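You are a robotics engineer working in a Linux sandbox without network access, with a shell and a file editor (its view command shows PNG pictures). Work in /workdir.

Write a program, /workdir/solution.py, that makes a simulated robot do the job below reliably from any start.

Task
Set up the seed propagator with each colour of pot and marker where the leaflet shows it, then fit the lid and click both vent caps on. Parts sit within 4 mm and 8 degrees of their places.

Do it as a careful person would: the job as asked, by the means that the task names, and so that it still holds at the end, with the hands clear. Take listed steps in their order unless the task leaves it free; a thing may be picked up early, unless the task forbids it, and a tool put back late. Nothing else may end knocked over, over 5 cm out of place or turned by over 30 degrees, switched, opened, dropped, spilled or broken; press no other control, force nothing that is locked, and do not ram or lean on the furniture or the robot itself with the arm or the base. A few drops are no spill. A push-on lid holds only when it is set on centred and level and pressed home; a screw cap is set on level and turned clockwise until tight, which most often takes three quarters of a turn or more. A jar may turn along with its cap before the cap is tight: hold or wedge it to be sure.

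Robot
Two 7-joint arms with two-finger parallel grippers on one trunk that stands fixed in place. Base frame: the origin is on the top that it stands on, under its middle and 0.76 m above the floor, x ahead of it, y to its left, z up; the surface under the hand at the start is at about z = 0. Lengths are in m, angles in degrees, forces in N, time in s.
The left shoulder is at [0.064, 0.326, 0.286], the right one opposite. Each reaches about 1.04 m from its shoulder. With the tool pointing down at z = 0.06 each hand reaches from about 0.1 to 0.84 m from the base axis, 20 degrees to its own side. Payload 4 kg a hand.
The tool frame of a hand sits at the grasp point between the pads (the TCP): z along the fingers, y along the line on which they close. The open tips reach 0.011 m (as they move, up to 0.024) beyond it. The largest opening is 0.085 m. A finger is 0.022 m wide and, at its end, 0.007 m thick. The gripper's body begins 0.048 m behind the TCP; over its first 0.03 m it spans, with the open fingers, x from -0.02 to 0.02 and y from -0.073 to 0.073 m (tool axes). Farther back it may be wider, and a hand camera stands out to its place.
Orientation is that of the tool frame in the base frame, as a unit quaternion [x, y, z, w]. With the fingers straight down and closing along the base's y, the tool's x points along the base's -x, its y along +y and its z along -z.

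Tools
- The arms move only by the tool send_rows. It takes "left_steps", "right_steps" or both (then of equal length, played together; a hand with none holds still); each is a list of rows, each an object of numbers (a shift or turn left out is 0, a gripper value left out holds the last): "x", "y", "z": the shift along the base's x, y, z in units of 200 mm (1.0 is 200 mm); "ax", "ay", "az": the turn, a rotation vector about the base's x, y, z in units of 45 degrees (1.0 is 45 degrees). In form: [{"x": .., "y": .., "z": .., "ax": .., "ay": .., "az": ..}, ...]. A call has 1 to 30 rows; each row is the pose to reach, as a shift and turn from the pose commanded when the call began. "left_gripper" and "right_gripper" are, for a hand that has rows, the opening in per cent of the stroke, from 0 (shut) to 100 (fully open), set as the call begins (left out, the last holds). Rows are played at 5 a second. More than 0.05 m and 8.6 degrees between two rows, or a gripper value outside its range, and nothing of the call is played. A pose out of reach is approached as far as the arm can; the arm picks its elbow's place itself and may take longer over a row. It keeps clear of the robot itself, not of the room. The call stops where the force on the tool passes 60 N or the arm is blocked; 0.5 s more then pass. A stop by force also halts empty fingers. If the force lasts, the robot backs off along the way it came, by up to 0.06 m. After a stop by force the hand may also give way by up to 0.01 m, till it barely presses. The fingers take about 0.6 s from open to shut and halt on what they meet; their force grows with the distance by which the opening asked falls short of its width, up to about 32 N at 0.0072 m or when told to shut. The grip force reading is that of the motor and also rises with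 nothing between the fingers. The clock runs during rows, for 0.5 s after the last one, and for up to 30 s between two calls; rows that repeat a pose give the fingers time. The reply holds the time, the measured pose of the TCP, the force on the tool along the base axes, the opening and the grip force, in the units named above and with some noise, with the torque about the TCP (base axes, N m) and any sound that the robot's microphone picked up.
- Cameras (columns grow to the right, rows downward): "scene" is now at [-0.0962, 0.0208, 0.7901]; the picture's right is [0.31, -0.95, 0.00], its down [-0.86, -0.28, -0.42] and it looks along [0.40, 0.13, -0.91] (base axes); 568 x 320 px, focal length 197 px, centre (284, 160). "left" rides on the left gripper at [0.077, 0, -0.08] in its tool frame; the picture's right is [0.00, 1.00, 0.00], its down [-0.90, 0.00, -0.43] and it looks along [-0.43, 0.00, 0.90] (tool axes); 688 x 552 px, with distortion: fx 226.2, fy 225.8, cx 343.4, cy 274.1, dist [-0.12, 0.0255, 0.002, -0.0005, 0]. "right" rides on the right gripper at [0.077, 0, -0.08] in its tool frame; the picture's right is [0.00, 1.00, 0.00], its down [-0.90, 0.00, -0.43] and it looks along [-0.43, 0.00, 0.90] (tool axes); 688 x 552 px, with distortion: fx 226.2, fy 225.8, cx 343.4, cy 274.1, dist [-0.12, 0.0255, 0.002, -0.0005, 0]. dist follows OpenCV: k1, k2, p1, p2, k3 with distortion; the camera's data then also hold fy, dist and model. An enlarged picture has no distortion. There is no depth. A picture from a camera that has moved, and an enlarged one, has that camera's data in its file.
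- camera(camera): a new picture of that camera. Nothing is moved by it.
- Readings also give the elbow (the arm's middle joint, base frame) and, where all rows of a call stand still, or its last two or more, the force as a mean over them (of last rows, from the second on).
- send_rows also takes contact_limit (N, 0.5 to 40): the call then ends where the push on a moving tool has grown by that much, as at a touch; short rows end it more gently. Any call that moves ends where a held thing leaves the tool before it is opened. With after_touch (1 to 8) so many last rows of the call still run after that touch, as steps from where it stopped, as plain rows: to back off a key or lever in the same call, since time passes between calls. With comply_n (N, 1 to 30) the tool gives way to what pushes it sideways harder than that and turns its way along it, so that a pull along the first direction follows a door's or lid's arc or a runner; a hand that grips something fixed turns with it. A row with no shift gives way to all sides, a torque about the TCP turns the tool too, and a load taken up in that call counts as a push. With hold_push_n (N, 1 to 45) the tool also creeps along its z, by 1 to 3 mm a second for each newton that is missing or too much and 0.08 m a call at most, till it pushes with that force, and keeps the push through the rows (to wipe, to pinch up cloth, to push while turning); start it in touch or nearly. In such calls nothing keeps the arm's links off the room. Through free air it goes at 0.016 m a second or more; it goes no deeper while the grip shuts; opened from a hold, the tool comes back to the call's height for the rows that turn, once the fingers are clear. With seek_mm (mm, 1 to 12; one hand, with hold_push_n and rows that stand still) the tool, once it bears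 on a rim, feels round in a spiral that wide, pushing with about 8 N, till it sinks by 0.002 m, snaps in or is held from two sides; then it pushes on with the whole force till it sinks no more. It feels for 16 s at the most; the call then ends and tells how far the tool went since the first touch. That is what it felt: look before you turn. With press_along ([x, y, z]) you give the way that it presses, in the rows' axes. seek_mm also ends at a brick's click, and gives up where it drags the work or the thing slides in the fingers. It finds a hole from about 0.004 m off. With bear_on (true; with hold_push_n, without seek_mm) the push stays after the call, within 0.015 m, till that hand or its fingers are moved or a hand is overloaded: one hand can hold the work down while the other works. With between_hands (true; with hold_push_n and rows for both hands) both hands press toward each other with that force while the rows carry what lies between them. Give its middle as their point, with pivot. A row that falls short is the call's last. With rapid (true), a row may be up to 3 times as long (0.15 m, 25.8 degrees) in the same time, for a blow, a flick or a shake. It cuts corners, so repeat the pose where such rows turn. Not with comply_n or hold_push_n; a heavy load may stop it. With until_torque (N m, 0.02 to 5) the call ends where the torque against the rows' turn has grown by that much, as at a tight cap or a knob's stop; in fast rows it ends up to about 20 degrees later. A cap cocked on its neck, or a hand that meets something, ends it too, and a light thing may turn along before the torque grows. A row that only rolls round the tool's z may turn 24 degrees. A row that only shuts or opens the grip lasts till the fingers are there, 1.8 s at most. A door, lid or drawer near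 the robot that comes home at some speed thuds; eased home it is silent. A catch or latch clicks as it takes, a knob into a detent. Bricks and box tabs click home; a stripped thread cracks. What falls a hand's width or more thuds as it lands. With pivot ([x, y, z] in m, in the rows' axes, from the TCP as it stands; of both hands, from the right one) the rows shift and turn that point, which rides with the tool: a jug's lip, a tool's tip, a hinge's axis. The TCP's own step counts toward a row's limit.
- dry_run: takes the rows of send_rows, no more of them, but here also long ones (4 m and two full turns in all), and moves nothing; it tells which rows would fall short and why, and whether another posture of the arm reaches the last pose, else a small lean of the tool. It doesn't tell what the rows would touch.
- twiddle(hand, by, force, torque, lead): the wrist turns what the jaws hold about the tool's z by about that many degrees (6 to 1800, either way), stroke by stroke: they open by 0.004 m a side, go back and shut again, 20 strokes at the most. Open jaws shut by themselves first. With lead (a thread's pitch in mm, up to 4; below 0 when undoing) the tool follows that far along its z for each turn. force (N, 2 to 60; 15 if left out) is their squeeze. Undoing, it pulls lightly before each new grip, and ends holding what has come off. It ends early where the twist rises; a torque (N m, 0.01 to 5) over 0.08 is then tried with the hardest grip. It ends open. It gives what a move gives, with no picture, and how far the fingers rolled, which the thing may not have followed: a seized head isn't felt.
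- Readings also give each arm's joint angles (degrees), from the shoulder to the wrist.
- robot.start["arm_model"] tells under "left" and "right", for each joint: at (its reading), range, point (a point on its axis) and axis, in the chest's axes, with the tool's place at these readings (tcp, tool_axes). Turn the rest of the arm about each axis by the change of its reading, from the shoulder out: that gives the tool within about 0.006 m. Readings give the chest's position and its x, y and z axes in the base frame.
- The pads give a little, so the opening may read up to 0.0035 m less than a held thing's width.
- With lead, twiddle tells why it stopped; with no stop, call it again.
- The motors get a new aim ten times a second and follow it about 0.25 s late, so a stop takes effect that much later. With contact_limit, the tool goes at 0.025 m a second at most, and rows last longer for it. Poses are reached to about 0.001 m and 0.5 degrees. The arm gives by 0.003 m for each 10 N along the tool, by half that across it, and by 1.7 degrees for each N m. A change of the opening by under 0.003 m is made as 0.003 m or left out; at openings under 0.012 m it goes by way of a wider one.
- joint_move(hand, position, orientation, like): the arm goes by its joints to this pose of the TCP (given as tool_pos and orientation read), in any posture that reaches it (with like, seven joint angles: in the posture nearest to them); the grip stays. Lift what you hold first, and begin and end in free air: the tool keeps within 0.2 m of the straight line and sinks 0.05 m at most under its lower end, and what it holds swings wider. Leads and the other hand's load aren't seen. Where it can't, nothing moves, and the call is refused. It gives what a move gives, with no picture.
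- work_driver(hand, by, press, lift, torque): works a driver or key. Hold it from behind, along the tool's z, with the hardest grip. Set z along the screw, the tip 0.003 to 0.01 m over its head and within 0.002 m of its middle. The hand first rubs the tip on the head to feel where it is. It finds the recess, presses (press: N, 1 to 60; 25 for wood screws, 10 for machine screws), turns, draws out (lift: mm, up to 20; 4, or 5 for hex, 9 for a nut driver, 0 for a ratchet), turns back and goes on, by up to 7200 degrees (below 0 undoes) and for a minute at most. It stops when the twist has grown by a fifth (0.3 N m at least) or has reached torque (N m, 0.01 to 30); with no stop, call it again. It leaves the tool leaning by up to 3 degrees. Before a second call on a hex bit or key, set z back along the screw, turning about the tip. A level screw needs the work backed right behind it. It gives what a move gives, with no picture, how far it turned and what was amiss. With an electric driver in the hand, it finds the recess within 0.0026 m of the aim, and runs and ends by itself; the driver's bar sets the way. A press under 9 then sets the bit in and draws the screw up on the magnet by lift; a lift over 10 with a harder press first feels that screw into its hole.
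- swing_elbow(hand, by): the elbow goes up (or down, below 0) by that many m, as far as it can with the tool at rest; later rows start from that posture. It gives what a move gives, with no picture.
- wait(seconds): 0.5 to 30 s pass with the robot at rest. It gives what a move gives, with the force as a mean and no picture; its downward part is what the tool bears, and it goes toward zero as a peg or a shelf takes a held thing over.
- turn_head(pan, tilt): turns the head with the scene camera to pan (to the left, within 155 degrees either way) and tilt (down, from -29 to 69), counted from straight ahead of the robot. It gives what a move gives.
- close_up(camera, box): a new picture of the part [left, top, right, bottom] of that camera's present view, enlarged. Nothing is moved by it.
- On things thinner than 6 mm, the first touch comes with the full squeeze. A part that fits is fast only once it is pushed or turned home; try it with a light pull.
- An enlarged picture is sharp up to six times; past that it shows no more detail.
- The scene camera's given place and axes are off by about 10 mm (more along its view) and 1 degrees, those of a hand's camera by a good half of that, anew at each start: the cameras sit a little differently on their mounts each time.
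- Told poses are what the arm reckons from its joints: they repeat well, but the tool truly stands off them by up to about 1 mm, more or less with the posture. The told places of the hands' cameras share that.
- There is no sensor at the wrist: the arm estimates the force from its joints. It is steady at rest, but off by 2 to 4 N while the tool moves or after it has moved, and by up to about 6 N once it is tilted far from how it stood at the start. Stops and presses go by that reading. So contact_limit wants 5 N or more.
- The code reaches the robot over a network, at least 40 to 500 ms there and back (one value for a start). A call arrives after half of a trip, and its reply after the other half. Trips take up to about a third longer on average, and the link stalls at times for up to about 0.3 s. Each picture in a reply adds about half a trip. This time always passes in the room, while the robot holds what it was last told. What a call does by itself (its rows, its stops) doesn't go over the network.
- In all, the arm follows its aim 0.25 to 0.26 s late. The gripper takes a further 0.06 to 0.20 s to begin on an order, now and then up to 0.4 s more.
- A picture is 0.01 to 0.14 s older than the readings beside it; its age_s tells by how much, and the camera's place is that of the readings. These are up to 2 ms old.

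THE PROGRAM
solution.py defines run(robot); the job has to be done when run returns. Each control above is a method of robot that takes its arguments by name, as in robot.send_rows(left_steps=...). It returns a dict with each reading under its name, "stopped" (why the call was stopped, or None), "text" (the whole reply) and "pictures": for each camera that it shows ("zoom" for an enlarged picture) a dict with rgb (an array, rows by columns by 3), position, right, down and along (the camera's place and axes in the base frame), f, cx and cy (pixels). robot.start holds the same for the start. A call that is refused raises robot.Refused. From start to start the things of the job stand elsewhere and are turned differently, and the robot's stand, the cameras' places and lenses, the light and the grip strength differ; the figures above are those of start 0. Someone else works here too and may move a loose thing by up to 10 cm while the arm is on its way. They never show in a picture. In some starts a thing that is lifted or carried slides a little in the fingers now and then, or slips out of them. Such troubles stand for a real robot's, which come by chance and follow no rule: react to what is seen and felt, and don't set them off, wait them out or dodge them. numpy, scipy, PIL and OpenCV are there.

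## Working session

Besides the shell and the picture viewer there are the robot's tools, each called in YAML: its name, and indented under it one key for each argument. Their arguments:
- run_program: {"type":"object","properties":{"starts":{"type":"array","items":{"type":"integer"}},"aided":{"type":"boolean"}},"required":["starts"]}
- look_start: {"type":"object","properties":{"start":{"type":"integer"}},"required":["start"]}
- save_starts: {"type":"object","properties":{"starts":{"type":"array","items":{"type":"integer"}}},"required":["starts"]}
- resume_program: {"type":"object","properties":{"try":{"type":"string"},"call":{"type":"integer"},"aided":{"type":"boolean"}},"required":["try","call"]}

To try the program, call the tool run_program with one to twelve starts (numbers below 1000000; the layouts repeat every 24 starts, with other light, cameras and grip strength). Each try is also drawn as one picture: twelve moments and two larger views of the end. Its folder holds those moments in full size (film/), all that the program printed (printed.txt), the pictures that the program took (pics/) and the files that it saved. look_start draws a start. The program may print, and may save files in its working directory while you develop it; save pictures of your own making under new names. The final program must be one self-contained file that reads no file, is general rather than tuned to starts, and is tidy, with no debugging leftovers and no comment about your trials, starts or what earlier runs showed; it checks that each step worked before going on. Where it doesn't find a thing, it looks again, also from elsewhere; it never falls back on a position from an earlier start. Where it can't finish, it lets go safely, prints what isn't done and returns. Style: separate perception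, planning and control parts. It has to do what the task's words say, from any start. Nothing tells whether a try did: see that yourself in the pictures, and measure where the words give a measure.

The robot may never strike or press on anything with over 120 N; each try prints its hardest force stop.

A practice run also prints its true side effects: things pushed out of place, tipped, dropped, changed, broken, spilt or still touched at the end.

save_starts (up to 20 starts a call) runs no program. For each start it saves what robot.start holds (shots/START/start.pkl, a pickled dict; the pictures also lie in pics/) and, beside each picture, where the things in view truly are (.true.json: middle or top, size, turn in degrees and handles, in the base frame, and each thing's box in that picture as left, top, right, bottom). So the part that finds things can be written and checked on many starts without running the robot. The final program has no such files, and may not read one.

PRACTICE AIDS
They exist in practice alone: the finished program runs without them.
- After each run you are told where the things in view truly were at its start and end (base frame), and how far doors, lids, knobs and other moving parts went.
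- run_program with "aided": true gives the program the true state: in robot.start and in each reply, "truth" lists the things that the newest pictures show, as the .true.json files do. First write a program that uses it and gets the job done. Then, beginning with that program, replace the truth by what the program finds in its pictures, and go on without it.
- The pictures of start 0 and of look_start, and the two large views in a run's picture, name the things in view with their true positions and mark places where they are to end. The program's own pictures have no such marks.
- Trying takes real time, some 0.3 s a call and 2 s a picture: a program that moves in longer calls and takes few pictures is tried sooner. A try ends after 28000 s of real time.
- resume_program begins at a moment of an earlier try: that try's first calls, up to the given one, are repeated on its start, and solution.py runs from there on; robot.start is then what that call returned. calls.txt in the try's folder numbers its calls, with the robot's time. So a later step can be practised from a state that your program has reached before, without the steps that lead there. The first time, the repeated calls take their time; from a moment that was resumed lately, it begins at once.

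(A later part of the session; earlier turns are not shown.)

```bash
cd /workdir && cat src/d_vision.py src/e_search.py
```

```text
# ======================================================================================
# Perception: pictures, and fitting models to them
# ======================================================================================

WOOD = np.array([0.7, 0.553, 0.371])


def ramp(values, zero, one):
    return np.clip((values - zero) / (one - zero), 0, 1)


def band(values, *limits):
    return ramp(values, limits[0], limits[1]) * ramp(values, limits[3], limits[2])


def likeness(colour, hue, sat, value):
    """How much each pixel looks like the named colour, from 0 to 1. Values are shares of the bench's."""
    lit = ramp(value, 0.06, 0.14)
    if colour == "red":
        return band(hue, -30, -20, 13, 19) * ramp(sat, 0.25, 0.4) * lit
    if colour == "orange":
        return band(hue, 15, 19, 28, 32) * ramp(sat + 0.25 * np.clip(value - 0.8, 0, 0.6), 0.62, 0.74) * lit
    if colour == "yellow":
        return band(hue, 32, 37, 58, 68) * ramp(sat + 0.04 * np.clip(hue - 38, -3, 7), 0.6, 0.72) * lit
    if colour == "green":
        return band(hue, 75, 105, 170, 185) * ramp(sat, 0.13, 0.24) * lit
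    if colour == "blue":
        return band(hue, 195, 205, 235, 255) * ramp(sat, 0.18, 0.32) * lit
    if colour == "white":
        return ramp(sat * np.where((hue > 15) & (hue < 70), 1, 1.8), 0.43, 0.27) * ramp(value, 0.43, 0.56)
    if colour == "soil":
        return ramp(sat, 0.36, 0.26) * ramp(value, 0.64, 0.5)
    if colour == "board":
        return band(hue, 19, 24, 29.7, 31.7) * band(sat, 0.2, 0.3, 0.6, 0.68) * lit
    return band(hue, 19, 24, 38, 43) * ramp(sat, 0.25, 0.35) * lit


class Picture:
    """A picture without distortion, with the pose of its camera and what stood in its view."""

    def __init__(self, data, mount=np.eye(4), screens=(), gains=1.0):
        self.screens = list(screens)
        self.told = pose(Rotation.from_matrix(np.array([data["right"], data["down"], data["along"]]).T).as_matrix(),
                         data["position"])
        self.frame = self.told @ mount
        self.focal, self.centre = data["f"], np.array([data["cx"], data["cy"]])
        rgb = np.ascontiguousarray(data["rgb"][:, :, :3])
        self.inside = np.ones(rgb.shape[:2], bool)
        if data.get("dist") is not None:
            rgb = self._straighten(rgb, data)
        self.size = np.array(rgb.shape[1::-1])
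        self.rgb = cv2.GaussianBlur(np.float32(rgb / 255 * gains), (0, 0), 0.7)
        self._likeness = {}

    def _straighten(self, rgb, data):
        lens = np.array([[self.focal, 0, data["cx"]], [0, data.get("fy", self.focal), data["cy"]], [0, 0, 1]])
        border = np.array([56, 40])
        self.centre = self.centre + border
        ideal = np.array([[self.focal, 0, self.centre[0]], [0, self.focal, self.centre[1]], [0, 0, 1]])
        size = tuple(int(n) for n in rgb.shape[1::-1] + 2 * border)
        cols, rows = cv2.initUndistortRectifyMap(lens, np.asarray(data["dist"], float), None, ideal, size, cv2.CV_32FC1)
        self.inside = (cols > 1) & (cols < rgb.shape[1] - 2) & (rows > 1) & (rows < rgb.shape[0] - 2)
        return cv2.remap(rgb, cols, rows, cv2.INTER_CUBIC, borderMode=cv2.BORDER_REPLICATE)

    @property
    def eye(self):
        return self.frame[:3, 3]

    @cached_property
    def _tones(self):
        hue, sat, value = cv2.split(cv2.cvtColor(self.rgb, cv2.COLOR_RGB2HSV))
        hue = (hue + 60) % 360 - 60
        return hue, sat, value / WOOD[0]

    def white_balance(self):
        """Gains for the camera's colours that make the bench's wood look as it does in white light."""
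        spots = np.array([(x, y, 0) for x in np.arange(0.1, 0.64, 0.004) for y in np.arange(-0.55, 0.48, 0.004)])
        rgb = self.sample(self.rgb, self.project(spots[self.shows(spots)][None, :30000]))
        hue, sat, value = cv2.split(cv2.cvtColor(rgb, cv2.COLOR_RGB2HSV))
        wood = (hue > 22) & (hue < 46) & (sat > 0.28) & (sat < 0.66)
        return WOOD / np.median(rgb[wood & (value >= np.median(value[wood]))], axis=0) if wood.sum() > 100 else 1.0

    def colour(self, name, gap=0):
        """The likeness to a colour, with lettering and other gaps of up to twice so many pixels filled."""
        if (name, gap) not in self._likeness:
            self._likeness[name, gap] = (likeness(name, *self._tones).astype(np.float32) if gap == 0 else
                                         cv2.morphologyEx(self.colour(name), cv2.MORPH_CLOSE, np.ones((2 * gap + 1,) * 2)))
        return self._likeness[name, gap]

    def project(self, points):
        local = move(inverse(self.frame), points)
        return self.focal * local[..., :2] / np.maximum(local[..., 2:], 1e-4) + self.centre

    def onto(self, pixels, height):
        """Where the rays through these pixels meet a level plane."""
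        flat = (np.asarray(pixels, float) - self.centre) / self.focal
        rays = np.concatenate([flat, np.ones_like(flat[..., :1])], axis=-1) @ self.frame[:3, :3].T
        return self.eye + rays * ((height - self.eye[2]) / np.minimum(rays[..., 2:], -0.02))

    def shows(self, points, screens=(), border=3):
        """Which of these points are in the picture and not hidden."""
        pixels = self.project(points)
        seen = np.all((pixels > border) & (pixels < self.size - 1 - border), axis=-1)
        seen[seen] = self.inside[pixels[seen, 1].astype(int), pixels[seen, 0].astype(int)]
        for body in self.screens + list(screens):
            if seen.any():
                seen[seen] = ~body.cuts(points[seen], self.eye, shrink=-0.8 * MM)
        return seen

    def sample(self, image, pixels):
        pixels = np.asarray(pixels, np.float32)
        return cv2.remap(image, pixels[..., 0], pixels[..., 1], cv2.INTER_LINEAR, borderMode=cv2.BORDER_REPLICATE)


def cone_outline(cone, eye):
    """Points, directions and inward ways of the two lines along which a round wall turns out of sight."""
    low_radius, low, high_radius, high = cone
    flare = (high_radius - low_radius) / (high - low)
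    cosine = (low_radius + flare * (eye[2] - low)) / max(np.hypot(eye[0], eye[1]), 1e-6)
    if abs(cosine) >= 0.95:
        return
    heights = np.linspace(low + MM, high - MM, max(2, int((high - low) / STEP)))[:, None]
    for sign in (-1, 1):
        angle = np.arctan2(eye[1], eye[0]) + sign * np.arccos(cosine)
        outward = np.array([np.cos(angle), np.sin(angle), 0])
        points = (low_radius + flare * (heights - low)) * outward + heights * Z
        yield points, np.tile(unit(Z + flare * outward), (len(points), 1)), np.tile(-outward, (len(points), 1))


def contour(shape, frame, picture, screens):
    """The edge points that the picture should show.

    Returns the points, their directions, the way to their coloured or brighter side, and whether each is an
    outline (the thing against something else) rather than a crease (one of its faces against a darker one).
    """
    edges, eye = shape.edges, move(inverse(frame), picture.eye)
    distance = np.linalg.norm(eye - edges["point"], axis=1)
    facing = dots(edges["normal"], unit(eye - edges["point"])[:, None])
    bright = edges["tone"] * (0.55 + 0.45 * np.clip(1.2 * edges["normal"] @ frame[2, :3], -0.5, 1))
    breadth = edges["width"] * facing * picture.focal / distance[:, None]
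    crease = (breadth.min(axis=1) > 2) & (bright.min(axis=1) < 0.8 * bright.max(axis=1))
    outline = edges["convex"] & (facing.min(axis=1) < 0) & (facing.max(axis=1) > 0)
    side = np.where(crease, bright.argmax(axis=1), facing.argmax(axis=1))
    keep = crease | outline
    parts = [(edges["point"][keep], edges["along"][keep], edges["inward"][keep, side[keep]],
              outline[keep], edges["bare"][keep])]
    for cone in shape.cones:
        for points, along, inward in cone_outline(cone, eye):
            parts.append((points, along, inward, np.ones(len(points), bool), np.zeros(len(points), bool)))
    points, along, inward, outline, bare = (np.concatenate(column) for column in zip(*parts))
    own = Body("own", np.eye(4), shape.solids)
    keep = ~own.cuts(points, eye, shrink=0.3 * MM)
    keep &= ~outline | bare | ~own.cuts(points, points + 0.2 * unit(points - eye), shrink=0.3 * MM)
    keep[keep] = picture.shows(move(frame, points[keep]), screens)
    return points[keep], along[keep], inward[keep], outline[keep]


def match(outlined, colour, frame, picture, reach):
    """Looks across each edge point for the picture's edge, as far as reach.

    Returns for each point how its pixel moves with a twist of the thing and with a swelling of its outline,
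    how far off the edge was found (pixels), how sharp it is and how well its sides' colours suit (both 0 to 1),
    and the size of a pixel at the thing.
    """
    points, along, inward, outline = outlined
    pixels = picture.project(move(frame, points))
    ahead = unit(picture.project(move(frame, points + 1e-4 * along)) - pixels)
    across = np.c_[ahead[:, 1], -ahead[:, 0]]
    across *= np.where(dots(across, picture.project(move(frame, points + 1e-4 * inward)) - pixels) > 0, -1, 1)[:, None]
    to_camera = inverse(picture.frame) @ frame
    local = move(to_camera, points)
    pixel = np.median(np.abs(local[:, 2])) / picture.focal
    span = np.clip(reach / pixel, 2.0, 45.0)
    steps = np.arange(-int(span) - 4, int(span) + 5)
    lines = pixels[:, None] + steps[:, None] * across[:, None]
    rgb = np.mean([picture.sample(picture.rgb, lines + side * ahead[:, None]) for side in (-1, 0, 1)], axis=0)
    own = picture.sample(picture.colour(colour, int(min(1.6 * MM / pixel + 0.3, 20))), lines)
    change = (rgb[:, 3:-1] - rgb[:, 1:-3]) / (rgb[:, 2:-2].mean(axis=2, keepdims=True) + 0.1)
    darkening = np.maximum(-change.mean(axis=2), 0.5 * change.mean(axis=2) * (reach < MM))
    slope = np.where(outline[:, None], np.linalg.norm(change, axis=2) / 1.7, darkening)
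    before = np.maximum(own[:, :-4], own[:, 1:-3])
    tint = np.where(outline[:, None], np.clip(1.5 * (before - own[:, 4:]), 0, 1), before)[:, 1:-1]
    peak = (slope[:, 1:-1] >= slope[:, :-2]) & (slope[:, 1:-1] > slope[:, 2:])
    sharp = np.tanh(slope / 0.08)[:, 1:-1] * peak
    steps = steps[3:-3]
    best = np.argmax(sharp * (0.1 + tint) * (0.3 + slope[:, 1:-1]) * np.exp(-(steps / span) ** 2), axis=1)
    rows = np.arange(len(best))
    left, top, right = (slope[rows, best + index] for index in range(3))
    offset = steps[best] + np.clip(0.5 * (left - right) / np.minimum(left - 2 * top + right, -1e-6), -0.5, 0.5)
    pull = np.c_[across, -dots(across, local[:, :2]) / local[:, 2]] * picture.focal / local[:, 2:] @ to_camera[:3, :3]
    return np.c_[pull, np.cross(points, pull), outline], offset, sharp[rows, best], tint[rows, best], np.full(len(rows), pixel)


class Fit:
    """A thing's pose as found in pictures.

    Of the count of edge points that should show, quality is the share seen where they belong, and tint
    is the share seen there in the thing's colour.
    """

    def __init__(self, frame, quality=0.0, tint=0.0, count=0, information=None):
        self.frame, self.quality, self.tint, self.count = frame, quality, tint, count
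        self.information = np.zeros((6, 6)) if information is None else information
        self.good = quality > 0.72 and count > 25


LOOSE = stiffness(0.03, 0.6)


def fit(shape, colour, frame, pictures, screens=(), prior=LOOSE, reach=6 * MM):
    """Moves a model from the given pose until its edges lie on those of the pictures.

    prior tells how firmly it is held to that pose. Blur may swell or shrink all outlines alike; that is
    a seventh unknown.
    """
    expected = frame
    prior = np.pad(prior, (0, 1)) + np.diag([0] * 6 + [1 / 0.4 ** 2])
    reaches = [reach * 0.6 ** index for index in range(8) if reach * 0.6 ** index > 0.9 * MM] + [0.8 * MM] * 2
    for index, reach in enumerate(reaches):
        if index % 2 == 0:
            outlines = [(picture, contour(shape, frame, picture, screens)) for picture in pictures]
        found = [match(outlined, colour, frame, picture, reach) for picture, outlined in outlines if len(outlined[0]) > 5]
        if not found:
            return Fit(frame)
        pull, offset, sharp, tint, pixel = (np.concatenate(column) for column in zip(*found))
        trust = sharp * (0.3 + 0.7 * tint) * np.concatenate([np.full(len(part[1]), min(1.0, 60 / len(part[1]))) for part in found])
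        spread = np.maximum(0.4 * reach / pixel, 0.7)
        drift, change = np.r_[to_twist(inverse(expected) @ frame), 0], np.zeros(7)
        for _ in range(4):
            weight = trust / (1 + ((offset - pull @ change) / spread) ** 2) ** 2 / spread ** 2
            information = pull.T @ (weight[:, None] * pull)
            change = np.linalg.solve(information + prior, pull.T @ (weight * offset) - prior @ drift)
        frame = frame @ from_twist(change[:6])
    seen = (sharp * (0.6 + 0.4 * tint) > 0.3) & (np.abs(offset - pull @ change) < np.maximum(0.45 * MM / pixel, 1.0))
    worth = 0.4 + 0.6 * pull[:, 6]
    return Fit(frame, np.average(seen, weights=worth), np.average(seen * tint, weights=worth), len(seen), information[:6, :6])


class Plan:
    """A picture laid flat on a level plane above the bench, in square cells."""

    def __init__(self, picture, height, cell):
        self.picture, self.height, self.cell = picture, height, cell
        self.corner = np.array([-0.2, -0.95])
        xs, ys = np.meshgrid(np.arange(self.corner[0], 0.8, cell), np.arange(self.corner[1], 0.85, cell))
        self.points = np.dstack([xs, ys, np.full_like(xs, height)])
        self.pixels = picture.project(self.points)

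    def colour(self, name):
        return self.picture.sample(self.picture.colour(name), self.pixels)

    def seen(self, screens, explained=()):
        """1 where the plane is in view and the line of sight goes on to the top past all explained things, else 0."""
        stride, eye = max(int(round(6 * MM / self.cell)), 1), self.picture.eye
        coarse = self.points[stride // 2::stride, stride // 2::stride]
        points = coarse.reshape(-1, 3)
        ground = eye + (points - eye) * eye[2] / (eye[2] - self.height)
        seen = self.picture.shows(points, screens) & (ground[:, 0] < BENCH_DEPTH)
        for body in explained:
            seen[seen] = ~body.cuts(ground[seen], eye, shrink=-3 * MM)
        seen = seen.reshape(coarse.shape[:2]).astype(np.float32)
        return cv2.resize(seen, self.points.shape[1::-1], interpolation=cv2.INTER_NEAREST)

    def cells(self, points):
        """Where the lines of sight through these points meet the plane, in cells."""
        eye = self.picture.eye
        scale = (eye[2] - self.height) / np.maximum(eye[2] - points[:, 2:], 0.05)
        return (eye[:2] + (points[:, :2] - eye[:2]) * scale - self.corner) / self.cell

    def stencil(self, shape, frame):
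        """Masks of a thing's colour, of what lies round it and of its soil, and the cell of their first corner."""
        outlines = [self.cells(move(frame, solid.corners())) for solid in shape.solids]
        rim = int(np.clip(shape.reach / 6, 6 * MM, 14 * MM) / self.cell) + 1
        first = np.floor(np.concatenate(outlines).min(axis=0)).astype(int) - rim
        size = np.ceil(np.concatenate(outlines).max(axis=0)).astype(int) + rim + 1 - first
        inside, soil = np.zeros((2, size[1], size[0]), np.uint8)
        layers = [(inside, outline) for outline in outlines]
        if shape.soil is not None and move(inverse(frame), self.picture.eye)[2] > 2 * shape.soil[1]:
            layers.append((soil, self.cells(move(frame, shape.soil[0] * compass(16) + (shape.soil[1] + 4 * MM) * Z))))
        for mask, outline in layers:
            cv2.fillConvexPoly(mask, cv2.convexHull(np.round(16 * (outline - first)).astype(np.int32)), 1, shift=4)
        around = cv2.dilate(inside, cv2.getStructuringElement(cv2.MORPH_ELLIPSE, (2 * rim + 1,) * 2))
        inside &= 1 - soil
        around &= 1 - cv2.dilate(inside, np.ones((3, 3), np.uint8))
        return np.array([inside, around, soil], np.float32), first


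def stencil_scores(stencil, first, layers, slack):
    """How well a stencil suits the layers (colour, soil, seen) at each shift of up to slack cells."""
    size = np.array(stencil.shape[:0:-1]) + 2 * slack
    colour, soil, seen = (cv2.getRectSubPix(layer, size.tolist(), (first - slack + (size - 1) / 2).tolist()) for layer in layers)

    def mean(layer, mask):
        area = cv2.matchTemplate(seen, mask, cv2.TM_CCORR) + 0.01
        return cv2.matchTemplate(layer, mask, cv2.TM_CCORR) / area, area / (mask.sum() + 1)

    (inside, inside_seen), (around, around_seen) = mean(colour, stencil[0]), mean(colour, stencil[1])
    scores = (inside - around) * ramp(inside_seen, 0.25, 0.6) * ramp(around_seen, 0.2, 0.5)
    if stencil[2].any():
        scores *= 1 - (1 - mean(soil, stencil[2])[0]) * min(stencil[2].sum() / stencil[0].sum(), 0.6)
    return scores


def search(shape, colour, picture, screens, explained, most=4):
    """Places on the bench where the picture may show a shape, best first, each with its likeliest poses."""
    region = np.array([(-0.04, -0.8), (0.62, 0.72)])
    height = np.median(np.concatenate([move(shape.rests[0], solid.corners())[:, 2] for solid in shape.solids]))
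    plan = Plan(picture, min(height, 0.11) + shape.floor, np.clip(shape.reach / 45, 2 * MM, 6 * MM))
    if picture.eye[2] < plan.height + 0.05:
        return []
    seen = plan.seen(screens, explained)
    layers = (plan.colour(colour) * seen, plan.colour("soil") * seen, seen)
    counts = np.ceil(np.ptp(region, axis=0) / np.clip(1.3 * shape.reach, 0.08, 0.2)).astype(int)
    tile = np.ptp(region, axis=0) / counts
    slack, near = (tile / 2 / plan.cell + 1).astype(int), int((tile.max() + shape.reach) / 2 / plan.cell)
    found = []
    for spot in region[0] + tile * (np.array(list(np.ndindex(*counts))) + 0.5):
        col, row = ((spot - plan.corner) / plan.cell).astype(int)
        if np.linalg.norm(spot - picture.eye[:2]) > 0.5 or layers[0][max(row - near, 0):row + near, max(col - near, 0):col + near].sum() * plan.cell ** 2 < (shape.reach / 6) ** 2:
            continue
        for rest in shape.rests:
            frame = shift(*spot, shape.floor) @ rest
            scores = stencil_scores(*plan.stencil(shape, frame), layers, slack)
            row, col = np.unravel_index(np.argmax(scores), scores.shape)
            found.append((scores[row, col], shift(*((col, row) - slack) * plan.cell) @ frame))
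    found = [frame for score, frame in sorted(found, key=lambda entry: -entry[0]) if score > 0.13]
    places = []
    while found and len(places) < most:
        here = np.linalg.norm(move(np.array(found), shape.middle[None])[:, 0] - move(found[0], shape.middle), axis=1) < 0.7 * shape.reach
        places.append(list(itertools.compress(found, here))[:4])
        found = list(itertools.compress(found, ~here))
    return places


def bench_end(picture, screens):
    """How far to the left the picture shows the wood of the bench's top to go on."""
    plan = Plan(picture, 0.0, 5 * MM)
    seen = plan.seen(screens) * (plan.points[..., 0] > 0)
    wooden = (plan.colour("wood") * seen).sum(axis=1) > np.maximum(0.2 * seen.sum(axis=1), 8)
    ys = plan.points[:, 0, 1]
    outward = np.flatnonzero((ys > 0.5) & (ys < 0.72))
    return ys[outward[np.argmin(np.r_[wooden[outward][:-1], False])]] - 0.01


INKS = {"red": (0.6, 0.2, 0.2), "white": (0.33, 0.33, 0.33), "blue": (0.2, 0.3, 0.5), "yellow": (0.48, 0.38, 0.14)}
PANELS = np.array([(x, 0, z) for x in (-0.105, 0.09) for z in (0.14, 0.24)])
POT_PANEL = (-104, [(-5.2, 65.5), (20.8, 60.5), (-16.8, 42.5), (9.3, 38)], 5.3)
MARKER_PANEL = (-9, [(-11.2, 68), (15.2, 62.8), (-22.5, 46.8), (4, 40.8)], 2)


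def read_panel(picture, page, panel):
    """The colours that one of the leaflet's drawings gives the base's four places, or None if it is unclear.

    A panel is, in mm: its left border on the page, where the four parts are drawn as counted from the middle
    and the foot of the green tray, and how far beside each such spot the arrow leaves the part free.
    """
    left, spots, beside = panel
    xs, zs = np.meshgrid(np.arange(left - 3, left + 100, 0.5), np.arange(130, 250, 0.5))
    rgb = picture.sample(picture.rgb, picture.project(move(page, np.dstack([xs, 0 * xs, zs]) * MM)))
    inks = rgb / np.percentile(rgb, 80, axis=(0, 1))
    inks /= inks.sum(axis=2, keepdims=True) + 1e-6
    green = cv2.morphologyEx(np.uint8(inks[..., 1] - inks[..., ::2].max(axis=2) > 0.025), cv2.MORPH_CLOSE, np.ones((5, 5)))
    count, labels, stats, _ = cv2.connectedComponentsWithStats(green)
    if count < 2:
        return None
    tray = labels == 1 + np.argmax(stats[1:, cv2.CC_STAT_AREA])
    if abs(np.ptp(xs[tray]) - 88) > 7:
        return None
    xs, zs, colours = xs - (xs[tray].min() + xs[tray].max()) / 2, zs - zs[tray].min(), []
    for x, z in spots:
        ink = np.median(inks[(np.abs(np.abs(xs - x) - beside) < 1.5) & (np.abs(zs - z) < 1.5)], axis=0)
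        colours.append(min(INKS, key=lambda name: np.linalg.norm(ink - INKS[name])))
    return colours if len(set(colours)) == len(spots) else None
```

```bash
cd /workdir && cat src/f_eyes.py src/h_control.py
```

```text
def evened(shape, frame):
    """The pose of a round thing that leans, turned about its axis until its y is level."""
    across = np.cross(Z, frame[:3, 2])
    if shape.round and np.linalg.norm(across) > 0.2:
        return pose(np.c_[np.cross(unit(across), frame[:3, 2]), unit(across), frame[:3, 2]], frame[:3, 3])
    return frame


def motion(shape, old, new):
    """The least motion that takes a thing from one pose to one that looks like the other."""
    if shape.round:
        return shift(*new[:3, 3]) @ aligning(old[:3, 2], new[:3, 2]) @ shift(*-old[:3, 3])
    return max((new @ spin @ inverse(old) for spin in shape.turns), key=np.trace)


def misfit(shape, frame, goal):
    """How far a thing's middle is from where the goal has it, and by what angle it is turned from it."""
    offset = np.linalg.norm(move(frame, shape.middle) - move(goal, shape.middle))
    return offset, np.linalg.norm(to_twist(motion(shape, frame, goal))[3:])


def within(shape, frame, goal, distance, angle):
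    offset, turned = misfit(shape, frame, goal)
    return offset < distance and turned < angle


def grounded(frame, upward, tilt):
    """The prior for a thing at this pose that slides and turns freely on a level top, but rises and tips only so much."""
    return restrained(frame, shift(*frame[:3, 3]), (0.03, 0.03, upward), (tilt, tilt, 0.6))


def best_of(fits):
    """The first of the fits that leaves no doubt, or else the best."""
    seen = []
    for found in fits:
        if found.good and found.quality > 0.84:
            return found
        seen.append(found)
    return max(seen, key=lambda entry: (entry.good, entry.quality))


class Eyes:
    """Takes pictures with the cameras on the hands, and finds things in them."""

    def __init__(self, machine, bench):
        self.machine, self.bench = machine, bench
        self.lenses = {arm: machine.robot.start["pictures"][arm.side] for arm in machine.arms}
        self.cameras = {arm: inverse(arm.frame) @ Picture(self.lenses[arm]).told for arm in machine.arms}
        self.gains = {arm: Picture(self.lenses[arm]).white_balance() for arm in machine.arms}
        self.mounts = {arm: np.eye(4) for arm in machine.arms}

    def picture(self, arm, data):
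        screens = [body for other in self.machine.arms for body in other.bodies()[:-1 if other is arm else None]]
        return Picture(data, self.mounts[arm], [MAST] + screens, self.gains[arm])

    def wide(self, arm):
        return self.picture(arm, self.machine.call("camera", camera=arm.side)["pictures"][arm.side])

    def close(self, arm, points, margin=0.015):
        """An enlarged picture of the points and so much round them."""
        lens, local = self.lenses[arm], move(inverse(arm.frame @ self.cameras[arm] @ self.mounts[arm]), points)
        flat = np.clip(local[:, :2] / np.maximum(local[:, 2:], 0.01), -1.5, 1.5)
        square = dots(flat, flat)[:, None]
        pixels = lens["f"] * flat * (1 + lens["dist"][0] * square + lens["dist"][1] * square ** 2) + (lens["cx"], lens["cy"])
        size = np.array(lens["rgb"].shape[1::-1])
        spread = np.ptp(pixels, axis=0) + 2 * margin * lens["f"] / np.median(local[:, 2])
        extent = size * np.clip(np.max(spread / size), 1 / 6, 0.8)
        corner = np.clip((pixels.min(axis=0) + pixels.max(axis=0) - extent) / 2, 0, size - extent)
        reply = self.machine.call("close_up", camera=arm.side, box=[int(n) for n in (*corner, *(corner + extent))])
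        return self.picture(arm, reply["pictures"]["zoom"])

    def screens(self, thing):
        """The things that may hide this one."""
        return self.bench.bodies([thing, *self.bench.boards, *(other for other in self.bench.things if other.lost)])

    def fit(self, thing, pictures, frame, prior, reach):
        screens = self.screens(thing)
        if thing.shape is MARKER and thing.carrier not in self.machine.arms and tilt_of(frame) < 20 * DEG:
            screens.append(Body("holder", frame, [HOLDER]))
        return fit(thing.shape, thing.colour, frame, pictures, screens, prior, reach)

    def resting(self, thing, pictures, frame, reach, upward):
        """Fits a thing that rests near this pose, about so far above or below it at most; level, if it seems to be."""
        shape = thing.shape
        found = self.fit(thing, pictures, frame, grounded(frame, upward, (0.3 if shape.reach > 0.1 else 4) * DEG), reach)
        found.frame = evened(shape, found.frame)
        level = squared(found.frame, shape.middle)
        if found.quality > 0.3 and misfit(shape, level, found.frame)[1] < 5 * DEG:
            again = self.fit(thing, pictures, level, grounded(level, upward, 0.1 * DEG), 1.5 * MM)
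            again.frame = squared(again.frame, shape.middle)
            if again.quality > found.quality - 0.1:
                again.good |= found.good
                return again
        return found

    def locate(self, thing, pictures, reach=8 * MM):
        """Measures a thing near where it is thought to rest, and tells whether it is there."""
        found = best_of(self.resting(thing, pictures, thing.frame, share * reach, 2 * MM) for share in (1, 0.4, 2))
        thing.lost = not found.good
        if found.good:
            thing.frame = found.frame
        return found.good

    def check(self, thing, arm, reach=8 * MM):
        return self.locate(thing, [self.close(arm, thing.corners)], reach)

    def on_top(self, thing, frame, eye):
        """The pose moved toward the eye until the thing is no longer sunk into what it may have fallen on."""
        bench = self.bench
        under = [other.body() for other in (bench.base, bench.lid, *bench.boards) if not other.lost]
        frames = np.array([shift(*step * unit(eye - frame[:3, 3])) @ frame for step in np.arange(0, 0.15, 0.004)])
        points = move(frames, thing.shape.surface)
        free = np.all([body.distance(points, 0).min(axis=1) > -2 * MM for body in under], axis=0)
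        return frames[np.argmax(free)] if under and thing.shape.reach < 0.1 else frame

    def candidates(self, thing, picture):
        """For each place where a wide picture may show a lost thing, some poses, the likeliest first."""
        bench, shape = self.bench, thing.shape
        known = [other for other in bench.things if not other.lost and other not in bench.boards]
        alike = [other.body() for other in known if other.colour == thing.colour or other is bench.leaflet
                 or (other is bench.lid and thing.colour == "white")]
        upward = shape.floor + MM
        for place in search(shape, thing.colour, picture, [other.body() for other in known], alike):
            if shape is BASE:
                place += [frame @ turn(Z, np.pi) for frame in place[:2]]
            if shape.round:
                middle = shift(*move(place[0], shape.middle)[:2], shape.floor)
                place += [middle @ rest for rest in shape.rests if abs(rest[2, 2]) > 0.999]
            place = [self.on_top(thing, frame, picture.eye) for frame in place]
            guesses = [self.resting(thing, [picture], frame, max(shape.reach / 8, 8 * MM), upward) for frame in place]
            guesses.sort(key=lambda guess: -guess.quality)
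            if guesses[0].quality > 0.35 and self.in_sight(thing, picture, guesses[0].frame):
                yield [guess.frame for guess in guesses] + place

    def in_sight(self, thing, picture, frame):
        """Whether enough of a thing at this pose would show to tell it from anything else."""
        points = move(frame, thing.shape.surface)
        edge_on = thing.shape is MARKER and abs(unit(move(inverse(frame), picture.eye) - MARKER.middle)[1]) < 0.2
        return points[:, 2].min() > -0.012 and not edge_on and picture.shows(points, self.screens(thing)).mean() > 0.4

    def spot(self, thing, arm, picture):
        """Searches a wide picture for a lost thing, and makes sure of it in an enlarged one. Tells whether it is found."""
        for frames in self.candidates(thing, picture):
            zoom = self.close(arm, move(frames[0], thing.shape.corners))
            found = best_of(self.resting(thing, [zoom], frame, 8 * MM, thing.shape.floor + MM) for frame in frames)
            if found.good and found.tint > 0.3 and self.in_sight(thing, zoom, found.frame):
                thing.frame, thing.lost = found.frame, False
                return True
        return False

    def held(self, arm, pictures):
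        """Measures the thing in a hand, which may have slid or swung. Returns its pose in the tool's frame."""
        thing, pinch = arm.load, arm.frame @ arm.hold.pinch
        start = thing.frame
        guesses = [start] + [turned_about(start, turn(pinch[:3, 1], angle * DEG), pinch[:3, 3]) for angle in (9, -9, 20, -20, 35, -35)]
        guesses += [raised(guess, -drop) for drop in (6 * MM, 12 * MM) for guess in guesses[:3]]
        slack = (np.array([3, 1, 3]) * MM, np.array([2, 5, 2]) * DEG)
        trials = [(start, 2 * MM)] + [(guess, 5 * MM) for guess in guesses]
        best = best_of(self.fit(thing, pictures, guess, restrained(guess, pinch, *slack), reach) for guess, reach in trials)
        if not best.good:
            raise Trouble(f"the {thing.name} cannot be made out in the hand")
        return inverse(arm.frame) @ best.frame

    def anchored(self, arm, anchor, thing):
        """A picture of a thing whose camera is put right by a second one, of an anchor whose pose is known."""
        reference, picture = self.close(arm, anchor.corners), self.close(arm, thing.corners)
        found = self.fit(anchor, [reference], anchor.frame, restrained(anchor.frame, shift(*anchor.middle), 2 * MM, 0.2 * DEG), 5 * MM)
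        if found.good:
            picture.frame = anchor.frame @ inverse(found.frame) @ picture.frame
        return picture

    def read_leaflet(self, arm):
        """The colours for the rings and for the slots, each None if it cannot be read."""
        page = self.bench.leaflet.frame
        picture = self.close(arm, move(page, PANELS))
        return [read_panel(picture, page, panel) for panel in (POT_PANEL, MARKER_PANEL)]

    def calibrate(self, arm, pictures):
        """Finds how the camera sits on a hand from its pictures of the base. Tells whether they all agree."""
        base, sights = self.bench.base, []
        for picture in pictures:
            offsets = np.r_[np.zeros((1, 3)), 0.02 * compass(8), 0.04 * compass(8)]
            found = best_of(self.fit(base, [picture], shift(*offset) @ base.frame, LOOSE, 16 * MM) for offset in offsets)
            if found.good:
                spread = np.linalg.inv(found.information + LOOSE) + np.linalg.inv(stiffness(0.3 * MM, 0.06 * DEG))
                sights.append((picture.told, inverse(picture.frame) @ found.frame, np.linalg.cholesky(np.linalg.inv(spread)).T))
        if len(sights) < 3:
            return False

        def misses(values):
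            return [to_twist(inverse(told @ from_twist(values[6:]) @ seen) @ base.frame @ from_twist(values[:6])) for told, seen, _ in sights]

        def residuals(values):
            frame = base.frame @ from_twist(values[:6])
            priors = [frame[2:3, 3] / (0.7 * MM), frame[:2, 2] / (0.1 * DEG), values[6:9] / (7 * MM), values[9:] / (0.7 * DEG)]
            return np.concatenate(priors + [sight[2] @ miss for sight, miss in zip(sights, misses(values))])

        values = least_squares(residuals, np.zeros(12), loss="soft_l1", f_scale=2, x_scale=MM).x
        if max(np.linalg.norm(miss[:2]) for miss in misses(values)) > 2 * MM:
            return False
        base.frame, self.mounts[arm] = squared(base.frame @ from_twist(values[:6]), BASE.middle), from_twist(values[6:])
        return True


# ======================================================================================
# Control
# ======================================================================================

class Machine:
    """The robot's controls; each reply updates what is known of both arms, and the sounds heard so far."""

    def __init__(self, robot):
        self.robot, self.heard = robot, []
        chest = pose(np.transpose(robot.start["chest axes"]), robot.start["chest position"])
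        self.arms = [Arm(self, side, Chain(robot.start["arm_model"][side], chest)) for side in ("left", "right")]
        for arm in self.arms:
            arm.note(robot.start)

    def call(self, control, **arguments):
        try:
            reply = getattr(self.robot, control)(**arguments)
        except self.robot.Refused as refusal:
            raise Trouble(f"{control} was refused: {refusal}") from refusal
        self.heard.append(str(reply.get("heard")))
        for arm in self.arms:
            arm.note(reply)
        for arm in self.arms:
            arm.mind_load()
        return reply


class Arm:
    """One arm: its readings (frame is the tool's pose), the thing that it holds, and its plain moves."""

    def __init__(self, machine, side, chain):
        self.machine, self.side, self.chain = machine, side, chain
        self.frame = self.joints = self.opening = self.load = self.hold = None

    @property
    def other(self):
        return next(arm for arm in self.machine.arms if arm is not self)

    def note(self, reply):
        if f"{self.side}_tool_pos" in reply:
            self.frame = pose(Rotation.from_quat(reply[f"{self.side}_orientation"]).as_matrix(), reply[f"{self.side}_tool_pos"])
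            self.joints = np.radians(reply[f"{self.side}_joint angles"])
            self.opening = np.clip(reply[f"{self.side}_grip_width"], 0, WIDEST)

    def mind_load(self):
        if self.load is not None and self.opening < self.hold.narrowest:
            thing, self.load = self.load, None
            thing.ride_on(None)
            thing.lost = True
            raise Trouble(f"the {thing.name} has slipped from the fingers")

    def bodies(self, joints=None):
        """The column, the links and the hand, now or in a given posture; the camera's case comes last."""
        tools, points, _ = self.chain.forward((self.joints if joints is None else joints)[None])
        tool = self.frame if joints is None else tools[0]
        corners = [self.chain.shoulder * (1, 1, 0), *points[0, [1, 3, 5]], move(tool, -0.22 * Z)]
        links = [rod(f"{self.side} arm", a, b, 0.052) for a, b in zip(corners, corners[1:])]
        return links + [Body(f"{self.side} hand", tool, solids)
                        for solids in (pads(self.opening) + knuckles(self.opening) + HOUSING, [CAMERA_CASE])]

    def _send(self, twists, **options):
        scale = np.repeat([0.2, 45 * DEG], 3)
        rows = [dict(zip(("x", "y", "z", "ax", "ay", "az"), (twist / scale).tolist())) for twist in twists]
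        return self.machine.call("send_rows", **{f"{self.side}_steps": rows}, **options)

    def slide(self, target, step=0.025, **options):
        """Goes straight to a pose, so far with each row. Returns why it stopped short, or None."""
        twist = np.r_[target[:3, 3] - self.frame[:3, 3], to_twist(target @ inverse(self.frame))[3:]]
        count = int(np.clip(max(np.linalg.norm(twist[:3]) / step, np.linalg.norm(twist[3:]) / (5 * DEG)) + 1, 1, 29))
        return self._send([twist * min(row / count, 1) for row in range(1, count + 2)], **options)["stopped"]

    def grip(self, opening):
        self._send([np.zeros(6)] * 2, **{f"{self.side}_gripper": float(np.clip(100 * opening / WIDEST, 0, 100))})

    def seize(self, thing, hold):
        """Shuts the fingers on a thing and makes sure that they stand as wide as it is."""
        self.grip(hold.width - 12 * MM)
        if not hold.narrowest < self.opening < hold.width + 3 * MM:
            raise Trouble(f"the fingers do not close on the {thing.name}")
        self.load, self.hold, self.other.load = thing, hold, None
        thing.ride_on(self)

    def release(self):
        if self.load is not None:
            self.load.ride_on(None)
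        self.load = None
        self.grip(self.hold.width + 2 * PUT_GAP)

    def push(self, force, rows=8, **options):
        """Presses straight down with so many newtons."""
        self._send([np.zeros(6)] * rows, hold_push_n=force, press_along=[0, 0, -1], **options)

    def follow(self, route):
        """Goes through these postures, by legs short enough for the arm to take them as they were planned."""
        for posture in route:
            legs = int(np.max(np.abs(posture - self.joints) / (np.array([60, 40, 60, 40, 60, 60, 100]) * DEG))) + 1
            if np.abs(posture - self.joints).max() < 0.2 * DEG:
                continue
            for joints in np.linspace(self.joints, posture, legs + 1)[1:]:
                tool = self.chain.forward(joints[None])[0][0]
                reply = self.machine.call("joint_move", hand=self.side, position=tool[:3, 3].tolist(),
                                          orientation=Rotation.from_matrix(tool[:3, :3]).as_quat().tolist(),
                                          like=np.degrees(joints).tolist())
                if reply["stopped"]:
                    raise Trouble(f"the {self.side} arm stopped on its way: {reply['stopped']}")
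```

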